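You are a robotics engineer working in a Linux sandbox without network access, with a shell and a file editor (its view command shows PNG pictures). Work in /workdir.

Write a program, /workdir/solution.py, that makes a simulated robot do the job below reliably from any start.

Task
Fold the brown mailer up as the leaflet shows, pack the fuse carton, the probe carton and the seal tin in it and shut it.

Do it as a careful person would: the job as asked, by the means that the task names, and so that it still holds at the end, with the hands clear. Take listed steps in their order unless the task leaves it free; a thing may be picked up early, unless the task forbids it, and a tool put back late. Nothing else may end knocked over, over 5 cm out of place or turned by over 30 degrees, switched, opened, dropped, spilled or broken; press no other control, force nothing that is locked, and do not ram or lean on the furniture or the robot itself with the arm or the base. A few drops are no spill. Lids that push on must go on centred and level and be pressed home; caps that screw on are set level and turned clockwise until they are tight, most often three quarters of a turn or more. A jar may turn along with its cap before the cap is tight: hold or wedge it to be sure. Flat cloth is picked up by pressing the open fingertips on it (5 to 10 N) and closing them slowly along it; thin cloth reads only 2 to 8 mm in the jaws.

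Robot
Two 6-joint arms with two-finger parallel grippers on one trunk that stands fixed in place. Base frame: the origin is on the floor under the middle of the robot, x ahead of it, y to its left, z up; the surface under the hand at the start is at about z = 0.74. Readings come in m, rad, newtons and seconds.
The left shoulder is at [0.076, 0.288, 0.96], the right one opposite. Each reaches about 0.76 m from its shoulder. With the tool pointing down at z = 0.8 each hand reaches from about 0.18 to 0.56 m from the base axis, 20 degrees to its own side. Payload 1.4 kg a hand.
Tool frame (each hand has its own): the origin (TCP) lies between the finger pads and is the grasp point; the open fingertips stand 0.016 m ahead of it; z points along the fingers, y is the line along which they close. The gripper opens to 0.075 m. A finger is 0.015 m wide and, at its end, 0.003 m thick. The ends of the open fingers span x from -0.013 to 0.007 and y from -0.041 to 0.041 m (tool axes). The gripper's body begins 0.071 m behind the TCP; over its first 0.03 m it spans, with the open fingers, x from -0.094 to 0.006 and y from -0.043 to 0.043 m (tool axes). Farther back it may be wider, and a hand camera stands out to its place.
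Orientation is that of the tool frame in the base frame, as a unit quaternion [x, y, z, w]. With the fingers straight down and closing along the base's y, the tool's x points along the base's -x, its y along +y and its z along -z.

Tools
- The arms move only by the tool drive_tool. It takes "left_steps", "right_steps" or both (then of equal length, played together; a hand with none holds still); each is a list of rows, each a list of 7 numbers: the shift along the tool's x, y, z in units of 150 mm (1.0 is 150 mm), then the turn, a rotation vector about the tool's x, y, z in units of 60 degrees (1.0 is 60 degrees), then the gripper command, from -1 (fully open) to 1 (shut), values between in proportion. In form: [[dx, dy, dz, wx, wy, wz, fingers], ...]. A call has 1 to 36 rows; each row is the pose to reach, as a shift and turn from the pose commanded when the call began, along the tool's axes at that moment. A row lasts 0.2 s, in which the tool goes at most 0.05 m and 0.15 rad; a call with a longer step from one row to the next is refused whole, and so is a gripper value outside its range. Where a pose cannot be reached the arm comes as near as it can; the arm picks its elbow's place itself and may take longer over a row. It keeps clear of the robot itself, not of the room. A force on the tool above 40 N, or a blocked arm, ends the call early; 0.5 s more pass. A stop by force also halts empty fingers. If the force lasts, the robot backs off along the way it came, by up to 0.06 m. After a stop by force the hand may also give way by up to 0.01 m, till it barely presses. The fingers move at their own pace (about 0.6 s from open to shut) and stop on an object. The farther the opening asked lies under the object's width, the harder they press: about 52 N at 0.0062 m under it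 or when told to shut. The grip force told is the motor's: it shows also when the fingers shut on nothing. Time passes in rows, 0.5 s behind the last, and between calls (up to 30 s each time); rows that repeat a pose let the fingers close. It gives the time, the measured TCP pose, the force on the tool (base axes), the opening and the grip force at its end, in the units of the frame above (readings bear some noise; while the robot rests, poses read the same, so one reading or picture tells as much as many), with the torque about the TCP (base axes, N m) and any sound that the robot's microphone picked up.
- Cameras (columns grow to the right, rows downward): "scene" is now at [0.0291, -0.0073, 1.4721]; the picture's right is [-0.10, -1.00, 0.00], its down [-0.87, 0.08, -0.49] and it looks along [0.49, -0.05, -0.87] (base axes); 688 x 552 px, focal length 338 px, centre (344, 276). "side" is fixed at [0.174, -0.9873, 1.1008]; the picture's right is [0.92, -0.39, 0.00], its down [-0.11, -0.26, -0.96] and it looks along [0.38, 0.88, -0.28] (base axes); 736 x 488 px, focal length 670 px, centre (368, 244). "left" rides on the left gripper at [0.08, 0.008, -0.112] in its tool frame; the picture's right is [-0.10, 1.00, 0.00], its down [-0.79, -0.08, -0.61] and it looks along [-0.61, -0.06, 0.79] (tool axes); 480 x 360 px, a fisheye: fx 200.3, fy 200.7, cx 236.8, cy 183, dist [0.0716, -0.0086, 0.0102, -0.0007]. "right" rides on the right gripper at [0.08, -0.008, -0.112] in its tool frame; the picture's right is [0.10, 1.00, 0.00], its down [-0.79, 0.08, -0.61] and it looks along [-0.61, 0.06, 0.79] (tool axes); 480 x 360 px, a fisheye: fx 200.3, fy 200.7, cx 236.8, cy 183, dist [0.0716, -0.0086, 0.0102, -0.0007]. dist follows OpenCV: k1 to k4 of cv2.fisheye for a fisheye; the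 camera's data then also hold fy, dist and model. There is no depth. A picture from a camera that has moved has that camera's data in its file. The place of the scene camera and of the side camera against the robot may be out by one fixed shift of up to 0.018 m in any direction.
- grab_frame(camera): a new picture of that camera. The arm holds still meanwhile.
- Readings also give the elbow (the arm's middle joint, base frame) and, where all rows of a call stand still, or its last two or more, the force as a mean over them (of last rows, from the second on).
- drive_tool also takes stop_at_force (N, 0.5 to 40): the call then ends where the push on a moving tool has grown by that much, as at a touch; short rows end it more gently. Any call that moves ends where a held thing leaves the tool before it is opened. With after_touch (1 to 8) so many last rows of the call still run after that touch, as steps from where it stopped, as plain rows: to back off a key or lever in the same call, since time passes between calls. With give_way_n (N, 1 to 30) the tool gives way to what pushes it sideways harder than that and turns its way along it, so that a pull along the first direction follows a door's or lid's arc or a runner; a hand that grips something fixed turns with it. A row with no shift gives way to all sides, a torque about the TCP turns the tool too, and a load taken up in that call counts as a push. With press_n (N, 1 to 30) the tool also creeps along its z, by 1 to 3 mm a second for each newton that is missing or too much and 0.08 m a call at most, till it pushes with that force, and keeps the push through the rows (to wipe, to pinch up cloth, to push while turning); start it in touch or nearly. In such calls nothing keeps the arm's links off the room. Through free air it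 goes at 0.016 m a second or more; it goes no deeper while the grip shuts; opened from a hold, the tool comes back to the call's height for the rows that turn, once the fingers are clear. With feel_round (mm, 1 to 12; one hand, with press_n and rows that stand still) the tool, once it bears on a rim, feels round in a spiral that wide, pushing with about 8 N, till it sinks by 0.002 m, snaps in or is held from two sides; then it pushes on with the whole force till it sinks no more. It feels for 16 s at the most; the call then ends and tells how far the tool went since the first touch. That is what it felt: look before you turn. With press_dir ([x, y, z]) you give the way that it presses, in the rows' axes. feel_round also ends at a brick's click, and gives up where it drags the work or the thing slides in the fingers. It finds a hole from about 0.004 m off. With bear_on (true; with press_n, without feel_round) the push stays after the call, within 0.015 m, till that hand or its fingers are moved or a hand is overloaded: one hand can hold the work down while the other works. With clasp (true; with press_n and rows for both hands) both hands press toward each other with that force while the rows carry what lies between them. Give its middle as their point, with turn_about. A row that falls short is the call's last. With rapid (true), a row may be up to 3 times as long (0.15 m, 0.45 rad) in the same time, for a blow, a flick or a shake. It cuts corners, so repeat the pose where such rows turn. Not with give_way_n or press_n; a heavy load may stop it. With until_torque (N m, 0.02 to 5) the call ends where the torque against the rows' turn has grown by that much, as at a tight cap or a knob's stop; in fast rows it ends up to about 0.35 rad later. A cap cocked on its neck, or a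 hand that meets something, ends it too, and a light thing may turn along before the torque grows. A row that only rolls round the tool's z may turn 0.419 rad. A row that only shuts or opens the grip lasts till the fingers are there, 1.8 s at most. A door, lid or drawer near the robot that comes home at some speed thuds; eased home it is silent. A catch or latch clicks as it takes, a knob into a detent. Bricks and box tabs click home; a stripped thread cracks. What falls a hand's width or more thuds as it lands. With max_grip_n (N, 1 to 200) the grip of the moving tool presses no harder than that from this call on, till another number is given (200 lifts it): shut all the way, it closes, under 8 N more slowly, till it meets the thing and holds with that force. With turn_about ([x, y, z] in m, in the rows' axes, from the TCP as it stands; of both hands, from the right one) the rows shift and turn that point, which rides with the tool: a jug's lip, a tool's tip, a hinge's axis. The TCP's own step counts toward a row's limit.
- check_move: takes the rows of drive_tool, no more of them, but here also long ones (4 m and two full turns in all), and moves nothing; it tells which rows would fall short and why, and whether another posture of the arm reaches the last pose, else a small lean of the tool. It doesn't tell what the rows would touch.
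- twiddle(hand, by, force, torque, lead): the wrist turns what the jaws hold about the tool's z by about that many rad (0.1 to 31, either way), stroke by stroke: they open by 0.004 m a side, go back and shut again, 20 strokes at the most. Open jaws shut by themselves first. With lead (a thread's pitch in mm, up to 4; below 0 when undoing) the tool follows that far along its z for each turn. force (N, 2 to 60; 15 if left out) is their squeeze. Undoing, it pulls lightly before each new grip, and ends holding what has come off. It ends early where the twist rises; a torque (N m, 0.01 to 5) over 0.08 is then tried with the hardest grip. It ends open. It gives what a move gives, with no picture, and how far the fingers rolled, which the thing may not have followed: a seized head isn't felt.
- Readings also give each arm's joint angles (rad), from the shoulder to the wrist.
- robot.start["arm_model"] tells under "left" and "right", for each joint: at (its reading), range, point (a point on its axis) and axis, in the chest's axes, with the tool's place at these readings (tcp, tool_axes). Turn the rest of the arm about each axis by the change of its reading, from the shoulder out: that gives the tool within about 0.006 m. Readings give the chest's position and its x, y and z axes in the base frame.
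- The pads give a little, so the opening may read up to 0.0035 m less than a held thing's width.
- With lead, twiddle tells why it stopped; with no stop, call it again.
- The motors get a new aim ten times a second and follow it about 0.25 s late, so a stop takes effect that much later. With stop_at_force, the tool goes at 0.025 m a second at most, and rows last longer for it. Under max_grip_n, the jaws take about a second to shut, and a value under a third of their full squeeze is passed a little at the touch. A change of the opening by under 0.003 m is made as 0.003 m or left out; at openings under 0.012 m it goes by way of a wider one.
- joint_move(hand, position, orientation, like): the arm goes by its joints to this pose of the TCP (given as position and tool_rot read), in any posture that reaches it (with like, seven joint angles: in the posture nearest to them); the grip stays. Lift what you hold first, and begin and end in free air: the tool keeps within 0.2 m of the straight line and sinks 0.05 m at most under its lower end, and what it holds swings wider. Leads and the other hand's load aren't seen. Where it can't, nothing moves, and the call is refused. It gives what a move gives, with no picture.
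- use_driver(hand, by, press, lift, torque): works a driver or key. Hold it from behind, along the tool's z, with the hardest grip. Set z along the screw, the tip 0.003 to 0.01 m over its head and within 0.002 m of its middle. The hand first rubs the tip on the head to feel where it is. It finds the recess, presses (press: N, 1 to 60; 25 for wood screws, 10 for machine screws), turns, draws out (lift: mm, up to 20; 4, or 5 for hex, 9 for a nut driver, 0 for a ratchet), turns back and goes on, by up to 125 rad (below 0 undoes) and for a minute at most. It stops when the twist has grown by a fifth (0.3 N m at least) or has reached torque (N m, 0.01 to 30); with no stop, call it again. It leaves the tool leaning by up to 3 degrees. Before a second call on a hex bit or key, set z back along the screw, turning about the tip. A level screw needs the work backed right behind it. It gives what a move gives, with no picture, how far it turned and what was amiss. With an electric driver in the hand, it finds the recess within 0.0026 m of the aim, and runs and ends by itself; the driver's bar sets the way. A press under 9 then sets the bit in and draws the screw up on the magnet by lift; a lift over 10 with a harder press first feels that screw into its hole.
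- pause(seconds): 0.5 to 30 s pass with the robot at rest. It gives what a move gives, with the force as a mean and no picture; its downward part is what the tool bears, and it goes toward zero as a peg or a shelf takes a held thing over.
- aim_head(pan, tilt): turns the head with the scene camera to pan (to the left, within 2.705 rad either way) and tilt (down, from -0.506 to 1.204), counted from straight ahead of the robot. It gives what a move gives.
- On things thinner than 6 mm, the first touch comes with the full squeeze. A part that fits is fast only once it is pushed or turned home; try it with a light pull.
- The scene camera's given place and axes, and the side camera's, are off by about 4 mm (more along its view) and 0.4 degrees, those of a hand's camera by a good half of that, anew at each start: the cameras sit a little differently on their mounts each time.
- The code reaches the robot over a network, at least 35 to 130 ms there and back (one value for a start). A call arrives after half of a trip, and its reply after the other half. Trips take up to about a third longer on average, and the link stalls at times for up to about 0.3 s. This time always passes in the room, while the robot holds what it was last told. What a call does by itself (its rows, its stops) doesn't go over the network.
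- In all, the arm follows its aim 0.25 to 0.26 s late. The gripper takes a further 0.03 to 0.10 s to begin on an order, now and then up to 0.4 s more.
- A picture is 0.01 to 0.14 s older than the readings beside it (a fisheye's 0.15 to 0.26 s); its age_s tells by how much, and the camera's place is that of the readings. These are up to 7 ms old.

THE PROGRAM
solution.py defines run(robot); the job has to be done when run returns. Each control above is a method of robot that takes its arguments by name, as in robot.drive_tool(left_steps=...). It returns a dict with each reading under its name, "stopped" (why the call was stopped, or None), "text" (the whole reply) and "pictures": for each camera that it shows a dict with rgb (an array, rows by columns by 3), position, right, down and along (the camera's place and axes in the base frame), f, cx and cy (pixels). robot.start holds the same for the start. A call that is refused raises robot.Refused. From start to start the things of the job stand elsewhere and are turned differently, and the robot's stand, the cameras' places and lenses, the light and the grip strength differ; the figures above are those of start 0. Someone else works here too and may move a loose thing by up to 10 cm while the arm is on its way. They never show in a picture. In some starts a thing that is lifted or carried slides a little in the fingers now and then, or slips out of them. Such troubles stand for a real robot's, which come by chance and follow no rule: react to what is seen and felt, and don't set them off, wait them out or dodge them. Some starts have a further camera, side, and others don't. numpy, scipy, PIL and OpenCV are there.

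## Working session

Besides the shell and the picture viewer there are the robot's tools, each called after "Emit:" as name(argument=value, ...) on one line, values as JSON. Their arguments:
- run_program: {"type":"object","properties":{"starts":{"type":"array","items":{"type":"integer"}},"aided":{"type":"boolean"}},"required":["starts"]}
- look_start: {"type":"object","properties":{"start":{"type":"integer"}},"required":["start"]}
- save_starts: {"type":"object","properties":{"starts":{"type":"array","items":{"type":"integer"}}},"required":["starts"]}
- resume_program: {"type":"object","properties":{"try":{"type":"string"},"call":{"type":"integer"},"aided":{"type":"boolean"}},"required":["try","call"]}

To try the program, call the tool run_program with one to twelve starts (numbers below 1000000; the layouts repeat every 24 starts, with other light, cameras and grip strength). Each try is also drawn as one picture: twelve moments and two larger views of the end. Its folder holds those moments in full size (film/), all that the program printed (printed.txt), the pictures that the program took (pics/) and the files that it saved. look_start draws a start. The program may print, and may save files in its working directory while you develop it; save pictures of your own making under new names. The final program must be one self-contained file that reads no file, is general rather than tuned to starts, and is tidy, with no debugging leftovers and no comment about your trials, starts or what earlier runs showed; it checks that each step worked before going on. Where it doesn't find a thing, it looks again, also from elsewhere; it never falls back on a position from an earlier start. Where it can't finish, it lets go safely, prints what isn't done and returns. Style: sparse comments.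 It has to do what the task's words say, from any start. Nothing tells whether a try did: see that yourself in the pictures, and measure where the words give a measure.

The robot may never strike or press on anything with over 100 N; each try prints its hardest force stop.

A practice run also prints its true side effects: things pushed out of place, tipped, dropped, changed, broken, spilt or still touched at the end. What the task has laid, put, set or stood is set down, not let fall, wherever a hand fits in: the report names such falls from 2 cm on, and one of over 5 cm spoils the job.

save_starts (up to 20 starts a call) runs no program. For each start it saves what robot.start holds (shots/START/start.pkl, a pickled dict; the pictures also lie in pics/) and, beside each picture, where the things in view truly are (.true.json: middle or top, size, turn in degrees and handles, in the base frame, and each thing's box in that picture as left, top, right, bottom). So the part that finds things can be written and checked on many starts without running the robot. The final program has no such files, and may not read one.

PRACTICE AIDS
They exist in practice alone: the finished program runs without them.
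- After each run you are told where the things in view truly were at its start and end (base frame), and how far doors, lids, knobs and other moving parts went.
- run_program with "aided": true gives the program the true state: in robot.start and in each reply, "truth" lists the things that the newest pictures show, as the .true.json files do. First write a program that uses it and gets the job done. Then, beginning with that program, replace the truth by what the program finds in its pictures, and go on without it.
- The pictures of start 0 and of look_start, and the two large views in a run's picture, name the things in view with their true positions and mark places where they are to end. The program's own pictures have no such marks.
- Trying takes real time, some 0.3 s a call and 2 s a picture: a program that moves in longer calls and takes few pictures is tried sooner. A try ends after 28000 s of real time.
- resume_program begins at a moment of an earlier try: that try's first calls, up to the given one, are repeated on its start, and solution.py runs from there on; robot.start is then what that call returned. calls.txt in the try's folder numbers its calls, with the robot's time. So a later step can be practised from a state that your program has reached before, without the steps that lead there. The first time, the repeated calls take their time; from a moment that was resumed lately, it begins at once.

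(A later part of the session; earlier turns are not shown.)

```bash
cd /workdir; cat solution.py; ls dev dev/src runs; wc -l dev/src/*.py
```

```text
exec(open('/workdir/dev/harness.py').read())
def run(robot):
    job=restore(robot,'027_start23/cp_lifted'); rig=job.rig; L,R=rig.left,rig.right; stand23(job)
    job.box=job.box.but({'inner+':16})
    way=job.roll_way(R,1,-5,job.axes(1,(156,48,-89),(129,31,-90),(137,23,-90),(92,27,-90)))
    job.approach(R,way[0],job.box.dir(25,0,10))
    for a,b in((0,5),(5,7),(7,9),(9,11),(11,13)):
        job.move(R,*way[a:b],speed=40,still=3); job.note('roll',R)
    job.grip(R,50); job.note('squeezed',R); checkpoint(job,'squeezed')
    for f in (10,20):
        job.move(R,R.aim.but(width=12.,force=-f*EZ),speed=30,still=4); job.note('dragged',R)
        job.grip(R,50); job.note('squeezed',R)
    job.move(R,R.aim.but(force=(0,0,0))); job.let_go(R,40); job.note('let go',R)
dev:
__pycache__
env.py
geo.py
harness.py
kin.py
lib0.py
mock.py
mont.py
o_front.py
o_side.py
opt.py
src
stiff.py
t.py
t_cal.py
t_cal2.py
t_cal3.py
t_fit.py
t_lag.py
t_learn.py
t_outline.py
table.py

dev/src:
a_geom.py
b_card.py
c_body.py
d_vision.py
e_motion.py
f_eyes.py
g_bench.py
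h_fold.py

runs:
003_start10
004_start10
005_start10
006_start23
007_start23
008_start23
009_start10
010_start10
010_start23
011_start10
011_start23
012_start10
013_start10
014_start10
015_start10
016_start23
017_start23
018_start23
019_start23
020_start23
021_start23
022_start23
023_start23
024_start23
025_start23
026_start23
027_start23
  176 dev/src/a_geom.py
  110 dev/src/b_card.py
  126 dev/src/c_body.py
  194 dev/src/d_vision.py
  275 dev/src/e_motion.py
   61 dev/src/f_eyes.py
  217 dev/src/g_bench.py
  189 dev/src/h_fold.py
 1348 total
```

```bash
cd /workdir/dev; cat src/a_geom.py src/b_card.py src/c_body.py
```

```text
from functools import partial
from itertools import product

import cv2
import numpy as np
from scipy.linalg import block_diag
from scipy.spatial import ConvexHull
from scipy.spatial.transform import Rotation

# Lengths are in mm, angles in degrees (joint angles in rad), forces in N.
BENCH = 740.0
HANDS = ("left", "right")
EX, EY, EZ = np.eye(3)


def sind(a):
    return np.sin(np.radians(a))


def cosd(a):
    return np.cos(np.radians(a))


def wrap(a, period=360.0):
    return (a + period / 2) % period - period / 2


def vec(*v):
    return np.array(v, float)


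def unit(v):
    v = np.asarray(v, float)
    return v / np.linalg.norm(v)


def cross(a, b):
    return np.array([a[1] * b[2] - a[2] * b[1], a[2] * b[0] - a[0] * b[2], a[0] * b[1] - a[1] * b[0]])


def expm(v):
    return cv2.Rodrigues(np.asarray(v, float))[0]


def logm(R):
    v = vec(R[2, 1] - R[1, 2], R[0, 2] - R[2, 0], R[1, 0] - R[0, 1]) / 2
    s, c = np.linalg.norm(v), (np.trace(R) - 1) / 2
    if s < 1e-4:
        return v if c > 0 else Rotation.from_matrix(R).as_rotvec()
    return v * np.arctan2(s, c) / s


def rot(axis, angle):
    return expm(unit(axis) * np.radians(angle))


def pose(p=(0, 0, 0), R=None):
    T = np.eye(4)
    T[:3, 3] = p
    if R is not None:
        T[:3, :3] = R
    return T


def inv(T):
    return pose(-T[:3, :3].T @ T[:3, 3], T[:3, :3].T)


def apply(T, P):
    return np.asarray(P, float) @ T[:3, :3].T + T[:3, 3]


def turn_about(point, axis, angle):
    R = rot(axis, angle)
    return pose(point - R @ point, R)


def flat_pose(x, y, yaw, z=BENCH):
    return pose((x, y, z), rot(EZ, yaw))


def yaw_of(T):
    return np.degrees(np.arctan2(T[1, 0], T[0, 0]))


def axes(z, x):
    """Tool axes with the fingers along z and the camera as near to the x side as can be."""
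    z = unit(z)
    x = unit(np.asarray(x, float) - z * (z @ np.asarray(x, float)))
    return np.column_stack([x, cross(z, x), z])


def blend(A, B, t):
    R = A[:3, :3] @ expm(t * logm(A[:3, :3].T @ B[:3, :3]))
    return pose(A[:3, 3] + t * (B[:3, 3] - A[:3, 3]), R)


def gap(A, B):
    return np.linalg.norm(A[:3, 3] - B[:3, 3]), np.degrees(np.linalg.norm(logm(A[:3, :3].T @ B[:3, :3])))


def resample(points, step):
    points = np.asarray(points, float)
    out = []
    for a, b in zip(points, np.roll(points, -1, axis=0)):
        n = max(1, int(round(np.linalg.norm(b - a) / step)))
        out += [a + (b - a) * i / n for i in range(n)]
    return np.array(out)


class Chain:
    """Kinematics of one arm."""

    USED = [0, 1, 3, 4, 5, 6]
    WRIST = vec(-44, 0, -166)

    def __init__(self, model, chest):
        chest = np.array(chest)
        self.at = np.array(model["at"])[self.USED]
        self.points = (np.array(model["point"])[self.USED] + chest) * 1000
        self.axes = np.array([unit(model["axis"][i]) for i in self.USED])
        self.low, self.high = np.array(model["range"])[self.USED].T
        R = Rotation.from_matrix(np.array(model["tool_axes"]).T).as_matrix()
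        self.tool = pose((np.array(model["tcp"]) + chest) * 1000, R)
        self.side = -np.sign(self.axes[0, 2])

    def links(self, q):
        R, t = np.eye(3), np.zeros(3)
        points, dirs = np.empty((6, 3)), np.empty((6, 3))
        for i in range(6):
            a, p = R @ self.axes[i], R @ self.points[i] + t
            points[i], dirs[i] = p, a
            Q = expm(a * (q[i] - self.at[i]))
            R, t = Q @ R, Q @ (t - p) + p
        return pose(t, R) @ self.tool, points, dirs

    def fk(self, q):
        return self.links(q)[0]

    def jacobian(self, q, point=(0, 0, 0)):
        """The tool's pose and the Jacobian of a point given in the tool's frame."""
        T, points, dirs = self.links(q)
        return T, np.vstack([cross(dirs.T, (apply(T, point) - points).T), dirs.T])

    def rough_ik(self, T):
        """Closed-form joint angles for the nominal arm, or None beyond its reach."""
        wrist = apply(T, self.WRIST) - self.points[0]
        pan = np.arctan2(wrist[1], wrist[0])
        out, normal = vec(np.cos(pan), np.sin(pan), 0), vec(-np.sin(pan), np.cos(pan), 0)
        z = T[:3, 2]
        pitch = np.arctan2(z @ out, z[2]) % (2 * np.pi)
        r = wrist @ out - 20 - 74 * np.sin(pitch)
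        h = wrist[2] - 41 - 74 * np.cos(pitch)
        upper, fore = 264.0, 252.2
        c = (r * r + h * h - upper ** 2 - fore ** 2) / (2 * upper * fore)
        if abs(c) > 0.985:
            return None
        bend = np.arccos(c)
        lean = np.arctan2(r, h) - np.arctan2(fore * np.sin(bend), upper + fore * c)
        yaw_axis = out * -np.cos(pitch) + EZ * np.sin(pitch)
        roll = np.arctan2(T[:3, 1] @ yaw_axis, -T[:3, 0] @ yaw_axis)
        return vec(-self.side * pan, lean, bend + 0.2402, pitch - lean - bend - 0.2402,
                   np.pi / 2 + self.side * np.arcsin(np.clip(z @ normal, -1, 1)), -self.side * roll)

    def slack(self, q):
        return np.degrees(min((q - self.low).min(), (self.high - q).min()))

    def ik(self, T):
        q = self.rough_ik(T)
        if q is None:
            return None
        now, J = self.jacobian(q)
        e = np.r_[T[:3, 3] - now[:3, 3], logm(T[:3, :3] @ now[:3, :3].T)]
        scale = vec(1, 1, 1, 200, 200, 200)
        J = J * scale[:, None]
        return q + J.T @ np.linalg.solve(J @ J.T + 30 * np.eye(6), e * scale)


# The mailer's frame: origin under the middle of its floor, x toward its right wall, y toward its lid.
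HALF = 1.5
FLOOR_X, FLOOR_Y, WALL = 98.4, 61.5, 68.0
EAR_X, LID_X, LID_Y, TUCK_Y = 95.0, 87.0, 129.4, 249.1
TOP_X, INNER_X, EDGE_X, TUCK_END = 166.4, 173.2, 240.2, 313.0
SIDE = {1: "+", -1: "-"}


def both_sides(half):
    return half + [(-x, y) for x, y in half[::-1]]


def make_panels():
    """name: (parent, point on the crease, outward direction, outline)"""
    notch = [(10, -129.3), (8.7, -124.3), (5, -120.6), (1, -119.4)]
    tuck = [(83, TUCK_Y), (83, 295), (81, 303), (76, 309.5), (67, TUCK_END)]
    panels = {
        "floor": (None, (0, 0), (0, 0), both_sides([(FLOOR_X, -FLOOR_Y), (FLOOR_X, FLOOR_Y)])),
        "front": ("floor", (0, -FLOOR_Y), (0, -1), both_sides([(EAR_X, -FLOOR_Y), (EAR_X, -129.3)] + notch)),
        "back": ("floor", (0, FLOOR_Y), (0, 1), both_sides([(EAR_X, FLOOR_Y), (EAR_X, LID_Y)])),
        "lid": ("back", (0, LID_Y), (0, 1), both_sides([(LID_X, LID_Y), (LID_X, TUCK_Y)])),
        "tuck": ("lid", (0, TUCK_Y), (0, 1), both_sides(tuck)),
    }
    ear = [(EAR_X, 64.5), (149, 64.5), (153, 68), (153, 113), (131, 125.5), (EAR_X, 128)]
    wing = [(LID_X, 132), (100, 136), (115, 145), (135, 166), (147, 187), (147, 225), (LID_X, 244)]
    outer = [(FLOOR_X, -62.5), (TOP_X, -62.5), (TOP_X, 62.5), (FLOOR_X, 62.5)]
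    top = [(TOP_X, -58.5), (INNER_X, -58.5), (INNER_X, 58.5), (TOP_X, 58.5)]
    inner = [(INNER_X, 58.5), (EDGE_X, 56), (EDGE_X, 44), (242.7, 43), (242.7, 21), (EDGE_X, 20)]
    inner = inner + [(x, -y) for x, y in inner[::-1]]
    for s, tag in ((1, "+"), (-1, "-")):
        for name, parent, x, outline in (
            ("front_ear", "front", EAR_X, [(x, -y) for x, y in ear]),
            ("back_ear", "back", EAR_X, ear),
            ("wing", "lid", LID_X, wing),
            ("outer", "floor", FLOOR_X, outer),
            ("top", "outer" + tag, TOP_X, top),
            ("inner", "top" + tag, INNER_X, inner),
        ):
            panels[name + tag] = (parent, (s * x, 0), (s, 0), [(s * u, v) for u, v in outline])
    return panels


PANELS = make_panels()
CREASES = [name for name in PANELS if name != "floor"]


def crease_line(name):
    _, point, out, _ = PANELS[name]
    return vec(*point, HALF), cross(vec(*out, 0), EZ)


def crease_length(name):
    return np.ptp(np.array(PANELS[name][3]) @ crease_line(name)[1][:2])


def lineage(name):
    return [] if name == "floor" else lineage(PANELS[name][0]) + [name]


def offspring(name):
    return [other for other in CREASES if name in lineage(other)]


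class Mailer:
    """Where the mailer is and how far each crease is folded."""

    def __init__(self, T, angles=None):
        self.T = T.copy()
        self.angles = dict.fromkeys(CREASES, 0.0) | (angles or {})

    def but(self, angles=None, T=None):
        return Mailer(self.T if T is None else T, self.angles | (angles or {}))

    def frames(self):
        frames = {"floor": self.T}
        for name in CREASES:
            frames[name] = frames[PANELS[name][0]] @ turn_about(*crease_line(name), self.angles[name])
        return frames

    def at(self, x, y, z=0.0):
        return apply(self.T, (x, y, z))

    def on(self, panel, x, y, z=0.0):
        """Where a point of the flat blank is now."""
        return apply(self.frames()[panel], (x, y, z))

    def dir(self, x, y, z=0.0):
        return self.T[:3, :3] @ vec(x, y, z)


def make_rims(step):
    """Points along each panel's rim with their tangents and outward normals, in the flat blank."""
    rims = {}
    for name, (_, _, _, outline) in PANELS.items():
        outline = np.array(outline, float)
        if cv2.contourArea(outline.astype(np.float32), True) < 0:
            outline = outline[::-1]
        rows = []
        for a, b in zip(outline, np.roll(outline, -1, axis=0)):
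            length = np.linalg.norm(b - a)
            n, t = int(round(length / step)), (b - a) / length
            rows += [[*(a + (b - a) * (i + 0.5) / n), HALF, *t, 0, t[1], -t[0], 0] for i in range(n)]
        ring = resample(outline, 12)
        rims[name] = (np.array(rows), np.column_stack([ring, np.full(len(ring), HALF)]))
    return rims


RIMS = make_rims(5.0)


def block(xs, ys, zs):
    return np.array([(x, y, z) for x in xs for y in ys for z in zs], float)


def rod(a, b, radius):
    along = unit(b - a)
    u = unit(cross(along, EX if abs(along[0]) < 0.8 else EY))
    ring = [radius * (cosd(t) * u + sind(t) * cross(along, u)) for t in range(0, 360, 45)]
    return np.array([end + r for end in (a, b) for r in ring])


def faces(piece):
    return np.unique(np.round(ConvexHull(piece).equations, 4), axis=0)


def edge_points(piece, count):
    i, j = np.triu_indices(len(piece), 1)
    return np.vstack([piece] + [piece[i] + t * (piece[j] - piece[i]) for t in np.linspace(0, 1, count + 2)[1:-1]])


# Convex pieces of a gripper in its tool frame; the finger is the +y one, shut.
FINGER = np.vstack([block((-11, 6), (0, 3), [16]), block((-94, 6), (2, 23), [-58]), block((-94, 6), (2, 23), [-72])])
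PALM = [block((-94, 6), (-43, 43), (-72, -100)), block((66, 105), (-22, 22), (-105, -142))]
FINGER_FACES, PALM_FACES = faces(FINGER), [faces(piece) for piece in PALM]
PLATE = block((-300, 140), (-420, 420), (800, 890))


def hand_pieces(width):
    finger = FINGER + (0, width / 2, 0)
    return [finger, finger * (1, -1, 1)] + PALM


def limbs(T, points, dirs):
    """The rest of an arm as capsules: two ends and a radius each."""
    _, shoulder, elbow, wrist, side_motor, roll = points
    up = cross(dirs[2], unit(wrist - elbow))
    up *= np.sign(up @ (elbow - shoulder))
    inward = dirs[4] * np.sign(dirs[4] @ (roll - side_motor))
    return [
        (*apply(T, [(-15, 0, -140), (80, 0, -125)]), 11),
        (*apply(T, [(-44, 0, -115), (-44, 0, -175)]), 36),
        (side_motor + 25 * inward, side_motor - 25 * inward, 40),
        (wrist - 20 * dirs[3], wrist + 20 * dirs[3], 42),
        (wrist, side_motor, 36),
        (elbow + 55 * up, wrist, 38),
        (elbow + 55 * up, elbow, 54),
        (shoulder, elbow, 42),
    ]


def from_segment(P, a, b):
    t = np.clip((P - a) @ (b - a) / ((b - a) @ (b - a)), 0, 1)
    return np.sqrt(np.sum((P - a - t[:, None] * (b - a)) ** 2, axis=1))


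def balls(points, radius):
    return np.column_stack([points, np.full(len(points), radius)])


class Shape:
    """The room that an arm takes up in one posture."""

    def __init__(self, chain, q, width):
        self.T, points, dirs = chain.links(q)
        self.width, self.limbs = width, limbs(self.T, points, dirs)

    def pieces(self):
        hand = [apply(self.T, piece) for piece in hand_pieces(self.width)]
        return hand + [rod(a - 0.6 * r * unit(b - a), b + 0.6 * r * unit(b - a), r) for a, b, r in self.limbs]

    def balls(self, hand_count=3):
        hand = np.vstack([edge_points(piece, hand_count) for piece in hand_pieces(self.width)])
        hand = hand[np.unique(np.round(hand / 10), axis=0, return_index=True)[1]]
        rest = [balls(np.linspace(a, b, 2 + int(np.linalg.norm(b - a) / 20)), r) for a, b, r in self.limbs]
        return np.vstack([balls(apply(self.T, hand), 0)] + rest)

    def from_balls(self, things):
        if not len(things):
            return np.inf
        P, radius = things[:, :3], things[:, 3]
        least = min((from_segment(P, a, b) - radius).min() - r for a, b, r in self.limbs)
        local = (P - self.T[:3, 3]) @ self.T[:3, :3]
        near = np.sum((local - (0, 0, -65)) ** 2, axis=1) < (190 + radius) ** 2
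        if near.any():
            local, radius = local[near], radius[near]
            tests = [(local, planes) for planes in PALM_FACES]
            tests += [(local * (1, s, 1) - (0, self.width / 2, 0), FINGER_FACES) for s in (1, -1)]
            least = min([least] + [((Q @ planes[:, :3].T + planes[:, 3]).max(1) - radius).min() for Q, planes in tests])
        return least

    def from_furniture(self, tips=True):
        """Distance from the bench top and from the plate that the arms stand on."""
        hand = np.vstack(hand_pieces(self.width))
        hand = apply(self.T, hand if tips else hand[hand[:, 2] < 0])
        ends = np.array([(*p, r) for a, b, r in self.limbs[:-2] for p in (a, b)])
        things = np.vstack([balls(hand, 0), ends])
        outside = np.maximum(things[:, :3] - PLATE.max(0), PLATE.min(0) - things[:, :3])
        plate = np.linalg.norm(np.maximum(outside, 0), axis=1) - 15
        return (np.minimum(plate, things[:, 2] - BENCH) - things[:, 3]).min()


def make_skins(step):
    skins = {}
    for name, (_, _, _, outline) in PANELS.items():
        outline = np.array(outline, np.float32)
        (x0, y0), (x1, y1) = outline.min(0), outline.max(0)
        grid = [(x, y) for x in np.arange(x0, x1, step) for y in np.arange(y0, y1, step)]
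        inside = [p for p in grid if cv2.pointPolygonTest(outline, tuple(map(float, p)), True) > step / 2]
        flat = np.vstack([resample(outline, step / 2)] + inside)
        skins[name] = np.column_stack([flat, np.full(len(flat), HALF)])
    return skins


SKINS = make_skins(12.0)
PRESS_SPOTS = [(name, vec(x, y, 2 * HALF)) for name, (_, _, _, outline) in PANELS.items()
               for x in range(-210, 211, 35) for y in range(-105, 300, 35)
               if cv2.pointPolygonTest(np.array(outline, np.float32), (x, y), True) > 18]


def card_balls(box, touched=(), lying=True):
    """The mailer as balls; panels that the hand may touch count as farther off than they are."""
    parts = [balls(apply(F, SKINS[name]), -14.0 if name in touched else HALF) for name, F in box.frames().items()]
    things = np.vstack(parts)
    return things if lying else things[things[:, 2] > BENCH + 6]
```

```bash
cd /workdir/dev; cat src/d_vision.py src/e_motion.py src/f_eyes.py
```

```text
class Picture:
    """A camera picture with its lens, its place and a map of how brown each pixel is."""

    def __init__(self, name, data, cast=None):
        self.name, self.rgb = name, np.asarray(data["rgb"])
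        R = Rotation.from_matrix(np.column_stack([data["right"], data["down"], data["along"]])).as_matrix()
        self.T = pose(np.array(data["position"]) * 1000, R)
        self.f = vec(data["f"], data.get("fy", data["f"]))
        self.centre = vec(data["cx"], data["cy"]) - 0.5
        self.dist = np.array(data["dist"]) if data.get("model") == "fisheye" else None
        self.size = self.rgb.shape[:2]
        self.cast = self.colour_cast() if cast is None else cast
        self.colour = cv2.GaussianBlur(self.rgb.astype(np.float32), (0, 0), 0.7) / self.cast
        r, g, b = self.colour.transpose(2, 0, 1)
        self.warmth = np.log((r + 8) / (b + 8))
        self.brown = r - b
        self.card = (self.warmth > 0.2) & (self.warmth < 0.95) & (self.brown > 24) & (g > b) & (r > g)
        self.hidden = np.zeros(self.size, np.uint8)
        self.spread = np.diag(vec(0.8, 0.8, 0.8, 0.003, 0.003, 0.003) ** 2)

    def colour_cast(self):
        px = cv2.blur(self.rgb.astype(np.float32), (5, 5))[::3, ::3].reshape(-1, 3)
        px = px[(px.min(1) > 25) & (px.max(1) < 245)]
        tint = np.log(px / px[:, 1:2])
        cold = tint[:, 0] - tint[:, 2] <= np.percentile(tint[:, 0] - tint[:, 2], 70)
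        middle = np.median(tint[cold], axis=0)
        for _ in range(8):
            apart = np.linalg.norm(tint - middle, axis=1)
            middle = tint[apart < apart.min() + 0.09].mean(0)
        return np.exp(middle).astype(np.float32)

    def bend(self, theta):
        k, t2 = self.dist, theta ** 2
        return theta * (1 + t2 * (k[0] + t2 * (k[1] + t2 * (k[2] + t2 * k[3]))))

    def project(self, P):
        C = (np.asarray(P, float) - self.T[:3, 3]) @ self.T[:3, :3]
        if self.dist is None:
            return self.centre + self.f * C[..., :2] / np.maximum(C[..., 2:], 20)
        r = np.linalg.norm(C[..., :2], axis=-1, keepdims=True) + 1e-9
        theta = np.arctan2(r, C[..., 2:])
        return self.centre + self.f * C[..., :2] / r * (self.bend(np.minimum(theta, 1.45)) + np.maximum(theta - 1.45, 0))

    def on_plane(self, uv, z):
        xy = (np.asarray(uv, float) - self.centre) / self.f
        if self.dist is not None:
            r = np.linalg.norm(xy, axis=-1, keepdims=True) + 1e-9
            theta = r.copy()
            for _ in range(12):
                theta -= 0.7 * (self.bend(theta) - r)
            xy = xy / r * np.tan(np.minimum(theta, 1.5))
        ray = np.concatenate([xy, np.ones_like(xy[..., :1])], -1) @ self.T[:3, :3].T
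        return self.T[:3, 3] + ray * (z - self.T[2, 3]) / ray[..., 2:]

    def sample(self, image, uv, outside=0):
        uv = np.asarray(uv, np.float32)
        flat = uv if uv.ndim == 3 else uv[:, None]
        out = cv2.remap(image, flat, None, cv2.INTER_LINEAR, borderValue=outside)
        return out if uv.ndim == 3 else out[:, 0]

    def fill(self, mask, uv, value=1):
        cv2.fillPoly(mask, [np.round(np.clip(uv, -3000, 3000) * 8).astype(np.int32)], value, shift=3)

    def hide(self, pieces, margin):
        mask = np.zeros(self.size, np.uint8)
        for piece in pieces:
            P = edge_points(piece, 3)
            C = (P - self.T[:3, 3]) @ self.T[:3, :3]
            P = P[C[:, 2] > 0.1 * np.linalg.norm(C, axis=1)]
            if len(P) > 2:
                self.fill(mask, cv2.convexHull(self.project(P).astype(np.float32))[:, 0])
        self.hidden |= cv2.dilate(mask, cv2.getStructuringElement(cv2.MORPH_ELLIPSE, (2 * margin + 1,) * 2))

    def in_view(self, uv):
        ok = self.sample(self.hidden.astype(np.float32), uv, outside=1) < 0.01
        if self.dist is not None:
            ok &= np.linalg.norm((uv - self.centre) / self.f, axis=-1) < 1.12
        return ok


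def draw_mailer(pic, frames):
    mask = np.zeros(pic.size, np.uint8)
    for name, F in frames.items():
        pic.fill(mask, pic.project(apply(F, RIMS[name][1])))
    return mask


def mismatch(pics, box):
    """The number of pixels in which the pictures and the model disagree."""
    frames = box.frames()
    return sum(np.count_nonzero(((draw_mailer(pic, frames) > 0) != pic.card) & (pic.hidden == 0)) for pic in pics)


def outline_points(pic, frames):
    """Points of the mailer's silhouette in a picture: place, panel, pixel and outward direction."""
    P, ahead, beyond, panel = [], [], [], []
    for i, (name, F) in enumerate(frames.items()):
        rim = RIMS[name][0]
        p, t, n = apply(F, rim[:, :3]), rim[:, 3:6] @ F[:3, :3].T, rim[:, 6:] @ F[:3, :3].T
        sight = p - pic.T[:3, 3]
        normal = np.cross(sight, t)
        normal *= np.sign(np.sum(normal * n, axis=1, keepdims=True))
        normal /= np.linalg.norm(normal, axis=1, keepdims=True) + 1e-9
        p = p + HALF * np.sign(normal @ F[:3, 2])[:, None] * F[:3, 2]
        P.append(p)
        ahead.append(p + t)
        beyond.append(p + normal)
        panel.append(np.full(len(p), i))
    P, panel = np.vstack(P), np.concatenate(panel)
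    uv = pic.project(P)
    t = pic.project(np.vstack(ahead)) - uv
    length = np.linalg.norm(t, axis=1) + 1e-9
    n = t[:, ::-1] * (1, -1) / length[:, None]
    n *= np.sign(np.sum(n * (pic.project(np.vstack(beyond)) - uv), axis=1, keepdims=True))
    mask = draw_mailer(pic, frames).astype(np.float32)
    ok = (pic.sample(mask, uv + 2 * n) < 0.3) & (pic.sample(mask, uv + 4.5 * n) < 0.3)
    ok &= pic.in_view(uv) & pic.in_view(uv + 3 * n) & pic.in_view(uv - 3 * n)
    return P[ok], panel[ok], uv[ok], n[ok], np.minimum(length[ok] * 5 / 3, 1.0)


def find_edges(pic, uv, n, reach):
    """How far along n, in pixels, the card really ends; NaN where no edge shows."""
    s = np.arange(-reach - 3, reach + 3.1, 0.5)
    where = uv[:, None] + s[None, :, None] * n[:, None]
    profile = pic.sample(pic.brown, where)
    inside, outside = profile[:, :-12], profile[:, 12:]
    slope = profile[:, 4:-8] - profile[:, 8:-4]
    good = (inside > 22) & (outside < 0.55 * inside) & (slope > 5) & pic.in_view(where)[:, 12:]
    score = np.where(good, np.minimum(slope / np.maximum(inside, 1), 1), 0) * np.exp(-0.5 * (s[6:-6] / reach) ** 2)
    k = np.clip(score.argmax(1), 2, score.shape[1] - 3)
    rows, near = np.arange(len(k))[:, None], k[:, None] + np.arange(-2, 3)
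    w = np.maximum(slope[rows, near] - 0.5 * slope[rows, near].max(1, keepdims=True), 0) + 1e-9
    return np.where(score.max(1) > 0, (s[6:-6][near] * w).sum(1) / w.sum(1), np.nan)


def twisted(T, twist, centre):
    R = expm(twist[3:])
    return pose(centre + twist[:3] - R @ centre, R) @ T


def fit_mailer(pics, guess, shift=5.0, loose=None, lift=0.05, reach=(10, 7, 5, 3, 3, 2), spread=None):
    """Moves the model, its loose creases and the cameras until the silhouettes agree.

    shift is how far the mailer may have slid, loose tells by crease how far it may have turned.
    The result carries how sure each angle is and which share of each panel's rim was met."""
    loose = loose or {}
    names, order = list(loose), list(PANELS)
    m = 6 + len(names)
    sigma = np.r_[shift, shift, lift, lift / 80, lift / 80, shift / 120, np.radians([loose[k] for k in names])]
    prior = np.zeros((m + 6 * len(pics),) * 2)
    prior[:m, :m] = np.diag(sigma ** -2.0)
    prior[m:, m:] = np.linalg.inv(block_diag(*[pic.spread for pic in pics]) if spread is None else spread)
    moved = np.array([[k in lineage(panel) for k in names] for panel in order], float).reshape(len(order), -1)
    starts = [pic.T.copy() for pic in pics]
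    x, box = np.zeros(len(prior)), guess.but()
    for r in reach:
        frames = box.frames()
        H, g = prior.copy(), -prior @ x
        met, seen = np.zeros(len(order)), np.zeros(len(order))
        for i, pic in enumerate(pics):
            P, panel, uv, n, weight = outline_points(pic, frames)
            pic.match = 0.0
            if not len(P):
                continue
            d = find_edges(pic, uv, n, r)
            found = np.isfinite(d)
            d = np.where(found, d, 0)
            grad = np.column_stack([np.sum((pic.project(P + e) - uv) * n, axis=1) for e in np.eye(3)])
            J = np.zeros((len(P), len(x)))
            J[:, :3], J[:, 3:6] = grad, np.cross(P - box.T[:3, 3], grad)
            for j, k in enumerate(names):
                point, axis = crease_line(k)
                F = frames[k]
                J[:, 6 + j] = moved[panel, j] * (np.cross(P - apply(F, point), grad) @ (F[:3, :3] @ axis))
            J[:, m + 6 * i:m + 6 * i + 6] = -np.hstack([grad, np.cross(P - pic.T[:3, 3], grad)])
            w = found * weight / (1 + (d / (0.35 * r)) ** 2) ** 2 / (0.4 + 0.25 * r) ** 2
            H += J.T @ (J * w[:, None])
            g += J.T @ (w * d)
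            pic.match = np.sum(weight * (found & (np.abs(d) < 1.5))) / max(weight.sum(), 1)
            np.add.at(seen, panel, weight)
            np.add.at(met, panel, weight * (found & (np.abs(d) < 1.5)))
        x += np.linalg.solve(H, g)
        box = guess.but({k: guess.angles[k] + np.degrees(x[6 + j]) for j, k in enumerate(names)},
                        twisted(guess.T, x[:6], guess.T[:3, 3]))
        for i, pic in enumerate(pics):
            pic.T = twisted(starts[i], x[m + 6 * i:m + 6 * i + 6], starts[i][:3, 3])
    cov = np.linalg.inv(H)
    box.camera_shift, box.camera_cov = x[m:], cov[m:, m:]
    box.doubt = {k: np.degrees(np.sqrt(cov[6 + j, 6 + j])) for j, k in enumerate(names)}
    box.met, box.seen = dict(zip(order, met)), dict(zip(order, seen))
    box.match = met.sum() / max(seen.sum(), 1)
    return box


STIFFNESS = 1000 * vec(75, 75, 75, 12, 11.5, 10.5)
FRICTION = np.radians([0.15, 0.42, 0.38, 0.33, 0.28, 0.25])
FLEX = np.radians([0.06, 0.06, 0.06, 0.3, 0.3, 0.3]) / 1000
MASSES, USUAL_WEIGHT = vec(1.2, 0.9, 0.45, 0.4, 0.9), vec(0, 9300, 5100, 400, 0, 0)
TIP = vec(-3, 0, 16)
OPEN = 75.0
ROW = 0.2


class Failed(Exception):
    pass


class Aim:
    """Where a tool should truly be, its opening, and the force it should exert at a point of it."""

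    def __init__(self, T, width, force=(0, 0, 0), point=TIP, torque=(0, 0, 0)):
        self.T, self.width = T, width
        self.force, self.point, self.torque = vec(*force), vec(*point), vec(*torque)

    def but(self, **changes):
        return Aim(**(vars(self) | changes))

    def shifted(self, by):
        return self.but(T=pose(by) @ self.T)

    def spot(self):
        return apply(self.T, self.point)

    def toward(self, other, t):
        R = blend(self.T, other.T, t)[:3, :3]
        a, b = apply(self.T, other.point), other.spot()
        mixed = {k: (1 - t) * vars(self)[k] + t * vars(other)[k] for k in ("width", "force", "point", "torque")}
        return Aim(pose(a + t * (b - a) - R @ other.point, R), **mixed)


def aim_at(place, R, width, point=TIP, force=(0, 0, 0)):
    return Aim(pose(place - R @ vec(*point), R), width, force, point)


class Arm:
    """One arm, with what separates its readings and commands from where it truly is."""

    def __init__(self, name, start):
        self.name = name
        self.chain = Chain(start["arm_model"][name], start["chest position"])
        self.side = self.chain.side
        self.offset, self.lead = np.zeros(6), np.zeros(6)
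        self.read(start)
        self.commanded = self.chain.fk(self.read_q)
        self.aim = Aim(self.T, self.width)
        self.mount = inv(self.commanded) @ Picture(name, start["pictures"][name]).T

    def read(self, reply):
        def value(key):
            return np.array(reply.get(f"{self.name}_mean {key}", reply[f"{self.name}_{key}"]))

        self.read_q = self.chain.ik(pose(1000 * value("position"), Rotation.from_quat(value("tool_rot")).as_matrix()))
        if self.read_q is None:
            self.read_q = value("joint angles")[Chain.USED]
        self.width, self.squeeze = 1000 * float(value("width")), float(value("gripper_force"))
        self.felt = np.r_[value("force"), 1000 * value("torque")]

    def error(self, q, load):
        T, points, dirs = self.chain.links(q)
        centres = np.vstack([(points[1:3] + points[2:4]) / 2, points[4:], apply(T, (-35, 0, -90))])
        moments = MASSES * (centres - points[:, None]).transpose(2, 0, 1) * np.triu(np.ones((6, 5)), -1)
        weight = 9.81 * (dirs[:, 1] * moments[0].sum(1) - dirs[:, 0] * moments[1].sum(1))
        return self.offset + FLEX * (weight - USUAL_WEIGHT - load)

    def load(self):
        """The joint torques with which the arm pushes on things."""
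        q = self.chain.ik(self.commanded)
        return np.zeros(6) if q is None else STIFFNESS * (q - self.lead - self.read_q)

    @property
    def q(self):
        return self.read_q + self.error(self.read_q, self.load())

    @property
    def T(self):
        return self.chain.fk(self.q)

    def spot(self, point=None):
        return apply(self.T, self.aim.point if point is None else point)

    def push(self):
        """The force that the fingertips exert."""
        J = self.chain.jacobian(self.q, self.aim.point)[1][:3]
        return np.linalg.lstsq(J.T / FRICTION[:, None] / STIFFNESS[:, None], self.load() / FRICTION / STIFFNESS, None)[0]

    def shape(self):
        return Shape(self.chain, self.q, self.width)

    def resync(self):
        load = -self.chain.jacobian(self.read_q)[1].T @ self.felt
        self.commanded, self.lead = self.chain.fk(self.read_q + load / STIFFNESS), np.zeros(6)
        self.aim = Aim(self.T, self.aim.width, point=self.aim.point)

    def commands(self, aims):
        """For each aim, the lead that overcomes the joints' friction and the pose to command."""
        out, lead, before = [], self.lead, self.chain.ik(self.aim.T)
        for aim in aims:
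            q = self.chain.ik(aim.T)
            if q is None:
                raise Failed(f"a place is out of the {self.name} arm's reach")
            if before is not None:
                lead = np.clip(lead + 1.5 * (q - before), -FRICTION, FRICTION)
            load = self.chain.jacobian(q, aim.point)[1].T @ np.r_[aim.force, aim.torque]
            before, q = q, q - self.error(q, load) + load / STIFFNESS + lead
            out.append((aim, lead, self.chain.fk(np.clip(q, self.chain.low + 0.01, self.chain.high - 0.01))))
        return out

    def timed(self, way, speed, spin):
        """The aims from the present one on, the share of the time at which each is due, and the rows needed."""
        aims = [self.aim] + list(way)
        cost = [0.0]
        for a, b in zip(aims, aims[1:]):
            d, turn = gap(a.T, b.T)
            push = np.linalg.norm(a.force - b.force)
            cost.append(cost[-1] + max(d / speed, turn / spin, push / 12, abs(a.width - b.width) / 120, 0.01) / ROW)
        return aims, np.array(cost) / cost[-1], cost[-1]


def along(aims, marks, t):
    i = int(np.clip(np.searchsorted(marks, t) - 1, 0, len(aims) - 2))
    return aims[i].toward(aims[i + 1], (t - marks[i]) / (marks[i + 1] - marks[i]))


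def find_path(start, goal, free, low, high):
    """Joint postures from start to goal with free straight ways between them (RRT-Connect)."""
    weight = vec(450, 450, 300, 260, 200, 130)
    rng = np.random.default_rng(0)

    def advance(a, b):
        n = 1 + int(np.linalg.norm((b - a) * weight) / 14)
        for i in range(1, n + 1):
            if not free(a + (b - a) * i / n):
                return a + (b - a) * max(i - 2, 0) / n, False
        return b, True

    if advance(start, goal)[1]:
        return [start, goal]
    trees = [([start], [None]), ([goal], [None])]

    def grow(tree, q):
        i = int(np.argmin(np.linalg.norm((np.array(tree[0]) - q) * weight, axis=1)))
        end, arrived = advance(tree[0][i], q)
        tree[0].append(end)
        tree[1].append(i)
        return end, arrived

    def branch(tree, i):
        return [] if i is None else branch(tree, tree[1][i]) + [tree[0][i]]

    for k in range(400):
        spread = vec(0.5, 0.35, 0.35, 0.5, 0.5, 0.6) * (0.5 + k / 200)
        q = start + (goal - start) * rng.random() + spread * (rng.standard_normal(6) - vec(0, 0.7, 0.3, 0, 0, 0))
        end, _ = grow(trees[k % 2], np.clip(q, low, high))
        if grow(trees[1 - k % 2], end)[1]:
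            break
    else:
        return None
    path = branch(trees[0], len(trees[0][0]) - 1) + branch(trees[1], len(trees[1][0]) - 1)[-2::-1]
    for _ in range(25):
        if len(path) < 3:
            break
        i, j = np.sort(rng.choice(len(path) - 1, 2, replace=False))
        a, b = (path[k] + (path[k + 1] - path[k]) * rng.random() for k in (i, j))
        if advance(a, b)[1]:
            path = path[:i + 1] + [a, b] + path[j + 1:]
    return path


class Rig:
    """Moves the two arms."""

    def __init__(self, robot):
        self.robot = robot
        self.arms = {name: Arm(name, robot.start) for name in HANDS}
        self.left, self.right = self.arms.values()

    def other(self, arm):
        return self.right if arm is self.left else self.left

    def take(self, reply):
        self.reply = reply
        for arm in self.arms.values():
            arm.read(reply)
        return reply

    def move(self, ways, speed=150.0, spin=36.0, still=1, **options):
        """Leads each arm through its aims; tells whether the move ran to its end."""
        timed = {arm: arm.timed(way, speed, spin) for arm, way in ways.items()}
        pace = np.ones(int(np.ceil(max(rows for _, _, rows in timed.values()))))
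        times = np.cumsum(np.r_[0.4, pace, 0.4, 0.15] if speed > 60 else pace)
        plan = {}
        for arm, (aims, marks, _) in timed.items():
            shares = (times / times[-1]) if len(aims) == 2 or len(ways) == 1 else None
            if shares is None:
                shares = np.interp(times / times[-1], np.linspace(0, 1, len(marks)), marks)
            plan[arm] = arm.commands([along(aims, marks, t) for t in shares])
        last, steps = {arm: arm.commanded for arm in plan}, {arm: [] for arm in plan}
        for i in range(len(times)):
            jumps = [gap(last[arm], plan[arm][i][2]) for arm in plan]
            n = max(int(max(d / 48, turn / 8.3)) + 1 for d, turn in jumps)
            for arm in plan:
                aim, lead, T = plan[arm][i]
                steps[arm] += [(aim, lead, blend(last[arm], T, (k + 1) / n)) for k in range(n)]
                last[arm] = T
        for arm in plan:
            steps[arm] += steps[arm][-1:] * still
        total = max(map(len, steps.values()))
        for first in np.array_split(np.arange(total), int(np.ceil(total / 36))):
            if not self.drive({arm: [steps[arm][i] for i in first] for arm in plan}, options):
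                return False
        return True

    def drive(self, steps, options):
        rows = {}
        for arm, own in steps.items():
            relative = [(inv(arm.commanded) @ T, aim.width) for aim, _, T in own]
            rows[arm.name + "_steps"] = [
                [*map(float, T[:3, 3] / 150), *map(float, logm(T[:3, :3]) * 3 / np.pi),
                 float(np.clip(1 - 2 * width / OPEN, -1, 1))] for T, width in relative]
        reply = self.take(self.robot.drive_tool(**rows, **options))
        whole = not reply["stopped"] and "out of reach" not in reply["text"]
        if not whole:
            self.take(self.robot.pause(seconds=0.8))
        for arm, own in steps.items():
            arm.aim, arm.lead, arm.commanded = own[-1]
            if not whole:
                arm.resync()
        return whole

    def route(self, arm, goal, things, margin=15.0):
        """Aims that lead to the goal clear of the furniture, the other arm and the given balls."""
        chain, width = arm.chain, max(arm.aim.width, goal.width)
        partner = self.other(arm).shape().balls() + (0, 0, 0, 15)
        things = np.vstack([things, partner])

        def room(q):
            shape = Shape(chain, q, width)
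            return min(shape.from_furniture(), shape.from_balls(things))

        start, end = chain.ik(arm.aim.T), chain.ik(goal.T)
        if start is None or end is None or chain.slack(end) < 0:
            return None
        ends = [(chain.fk(q), min(room(q), margin) - 1.5) for q in (start, end)]

        def free(q):
            T = chain.fk(q)
            need = min([margin] + [least + 0.15 * gap(T, near)[0] for near, least in ends])
            return room(q) > need

        low, high = chain.low + 0.06, chain.high - 0.06
        low[[2, 4]], high[4] = (0.55, 0.3), np.pi - 0.3
        path = find_path(start, end, free, low, high)
        if path is None:
            return None
        postures = [a + (b - a) * t for a, b in zip(path, path[1:])
                    for t in np.linspace(0, 1, 2 + int(np.abs(b - a).max() / 0.03))[1:]]
        widths = np.linspace(arm.aim.width, goal.width, len(postures) + 1)[1:]
        return [Aim(chain.fk(q), w) for q, w in zip(postures[:-1], widths)] + [goal]

    def travel(self, arm, goal, things, margin=15.0):
        for _ in range(3):
            way = self.route(arm, goal, things, margin) or self.route(arm, goal, things, margin / 3)
            if way is None:
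                break
            if self.move({arm: way}, speed=220, spin=40):
                return
        raise Failed(f"the {arm.name} arm finds no free way")


class Eyes:
    """Takes pictures, and learns from them how far the joints' readings and the cameras' places are off."""

    def __init__(self, rig):
        self.rig = rig
        arm = np.r_[np.radians([1.2, 1.0, 1.2, 2.5, 2.5, 3.0]), 2.5, 2.5, 2.5, 0.004, 0.004, 0.004]
        self.errors = np.zeros(30)
        self.cov = np.diag(np.r_[arm, arm, 10, 10, 10, 0.007, 0.007, 0.007] ** 2)

    def picture(self, name, data=None):
        pic = Picture(name, data or self.rig.robot.grab_frame(camera=name)["pictures"][name])
        pic.given = pic.T.copy()
        self.place(pic)
        for arm in self.rig.arms.values():
            pieces = arm.shape().pieces()
            pic.hide(pieces[:3] if arm.name == name else pieces, 3 if name in (arm.name, "scene") else 5)
        pic.hide([PLATE], 3)
        return pic

    def place(self, pic):
        pic.gain = np.zeros((6, 30))
        if pic.name == "scene":
            R = pic.given[:3, :3]
            pic.T = pose(pic.given[:3, 3] + self.errors[24:27], R @ expm(self.errors[27:]))
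            pic.gain[:, 24:] = block_diag(np.eye(3), R)
            pic.spread = np.diag(vec(0.3, 0.3, 0.3, 0.0004, 0.0004, 0.0004) ** 2)
            return
        arm, k = self.rig.arms[pic.name], 12 * HANDS.index(pic.name)
        q = arm.chain.ik(pic.given @ inv(arm.mount))
        q = arm.read_q if q is None else q
        T, J = arm.chain.jacobian(q + arm.error(q, arm.load()), arm.mount[:3, 3])
        pic.T = T @ arm.mount @ pose(self.errors[k + 6:k + 9], expm(self.errors[k + 9:k + 12]))
        pic.gain[:, k:k + 12] = np.hstack([J, block_diag(pic.T[:3, :3], pic.T[:3, :3])])

    def learn(self, pics, box, shift=15.0):
        """Fits the flat blank in pictures taken at one moment and refines the calibration by it."""
        A = np.vstack([pic.gain for pic in pics])
        S = A @ self.cov @ A.T + 2 * block_diag(*[pic.spread for pic in pics])
        wide = np.sqrt(S.diagonal().reshape(-1, 6)[:, 3:].max()) > 0.02
        fitted = fit_mailer(pics, box, shift, reach=(25, 20, 14, 10, 7, 5, 3, 3, 2)[0 if wide else 3:], spread=S)
        good = [pic for pic in pics if pic.match > 0.8]
        if len(good) < len(pics):
            for pic in good:
                self.place(pic)
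            return self.learn(good, box, shift) if good else None
        K = self.cov @ A.T @ np.linalg.inv(S)
        self.errors = self.errors + K @ fitted.camera_shift
        self.cov = self.cov - K @ (S - fitted.camera_cov) @ K.T
        for k, arm in enumerate(self.rig.arms.values()):
            before = arm.T
            arm.offset = self.errors[12 * k:12 * k + 6]
            arm.aim = arm.aim.but(T=arm.T @ inv(before) @ arm.aim.T)
        return fitted

    def doubt(self, arm, q):
        """How far off the fingertips may be in this posture, in mm."""
        k = 12 * HANDS.index(arm.name)
        J = arm.chain.jacobian(q, TIP)[1][:3]
        return np.sqrt(np.trace(J @ self.cov[k:k + 6, k:k + 6] @ J.T))
```

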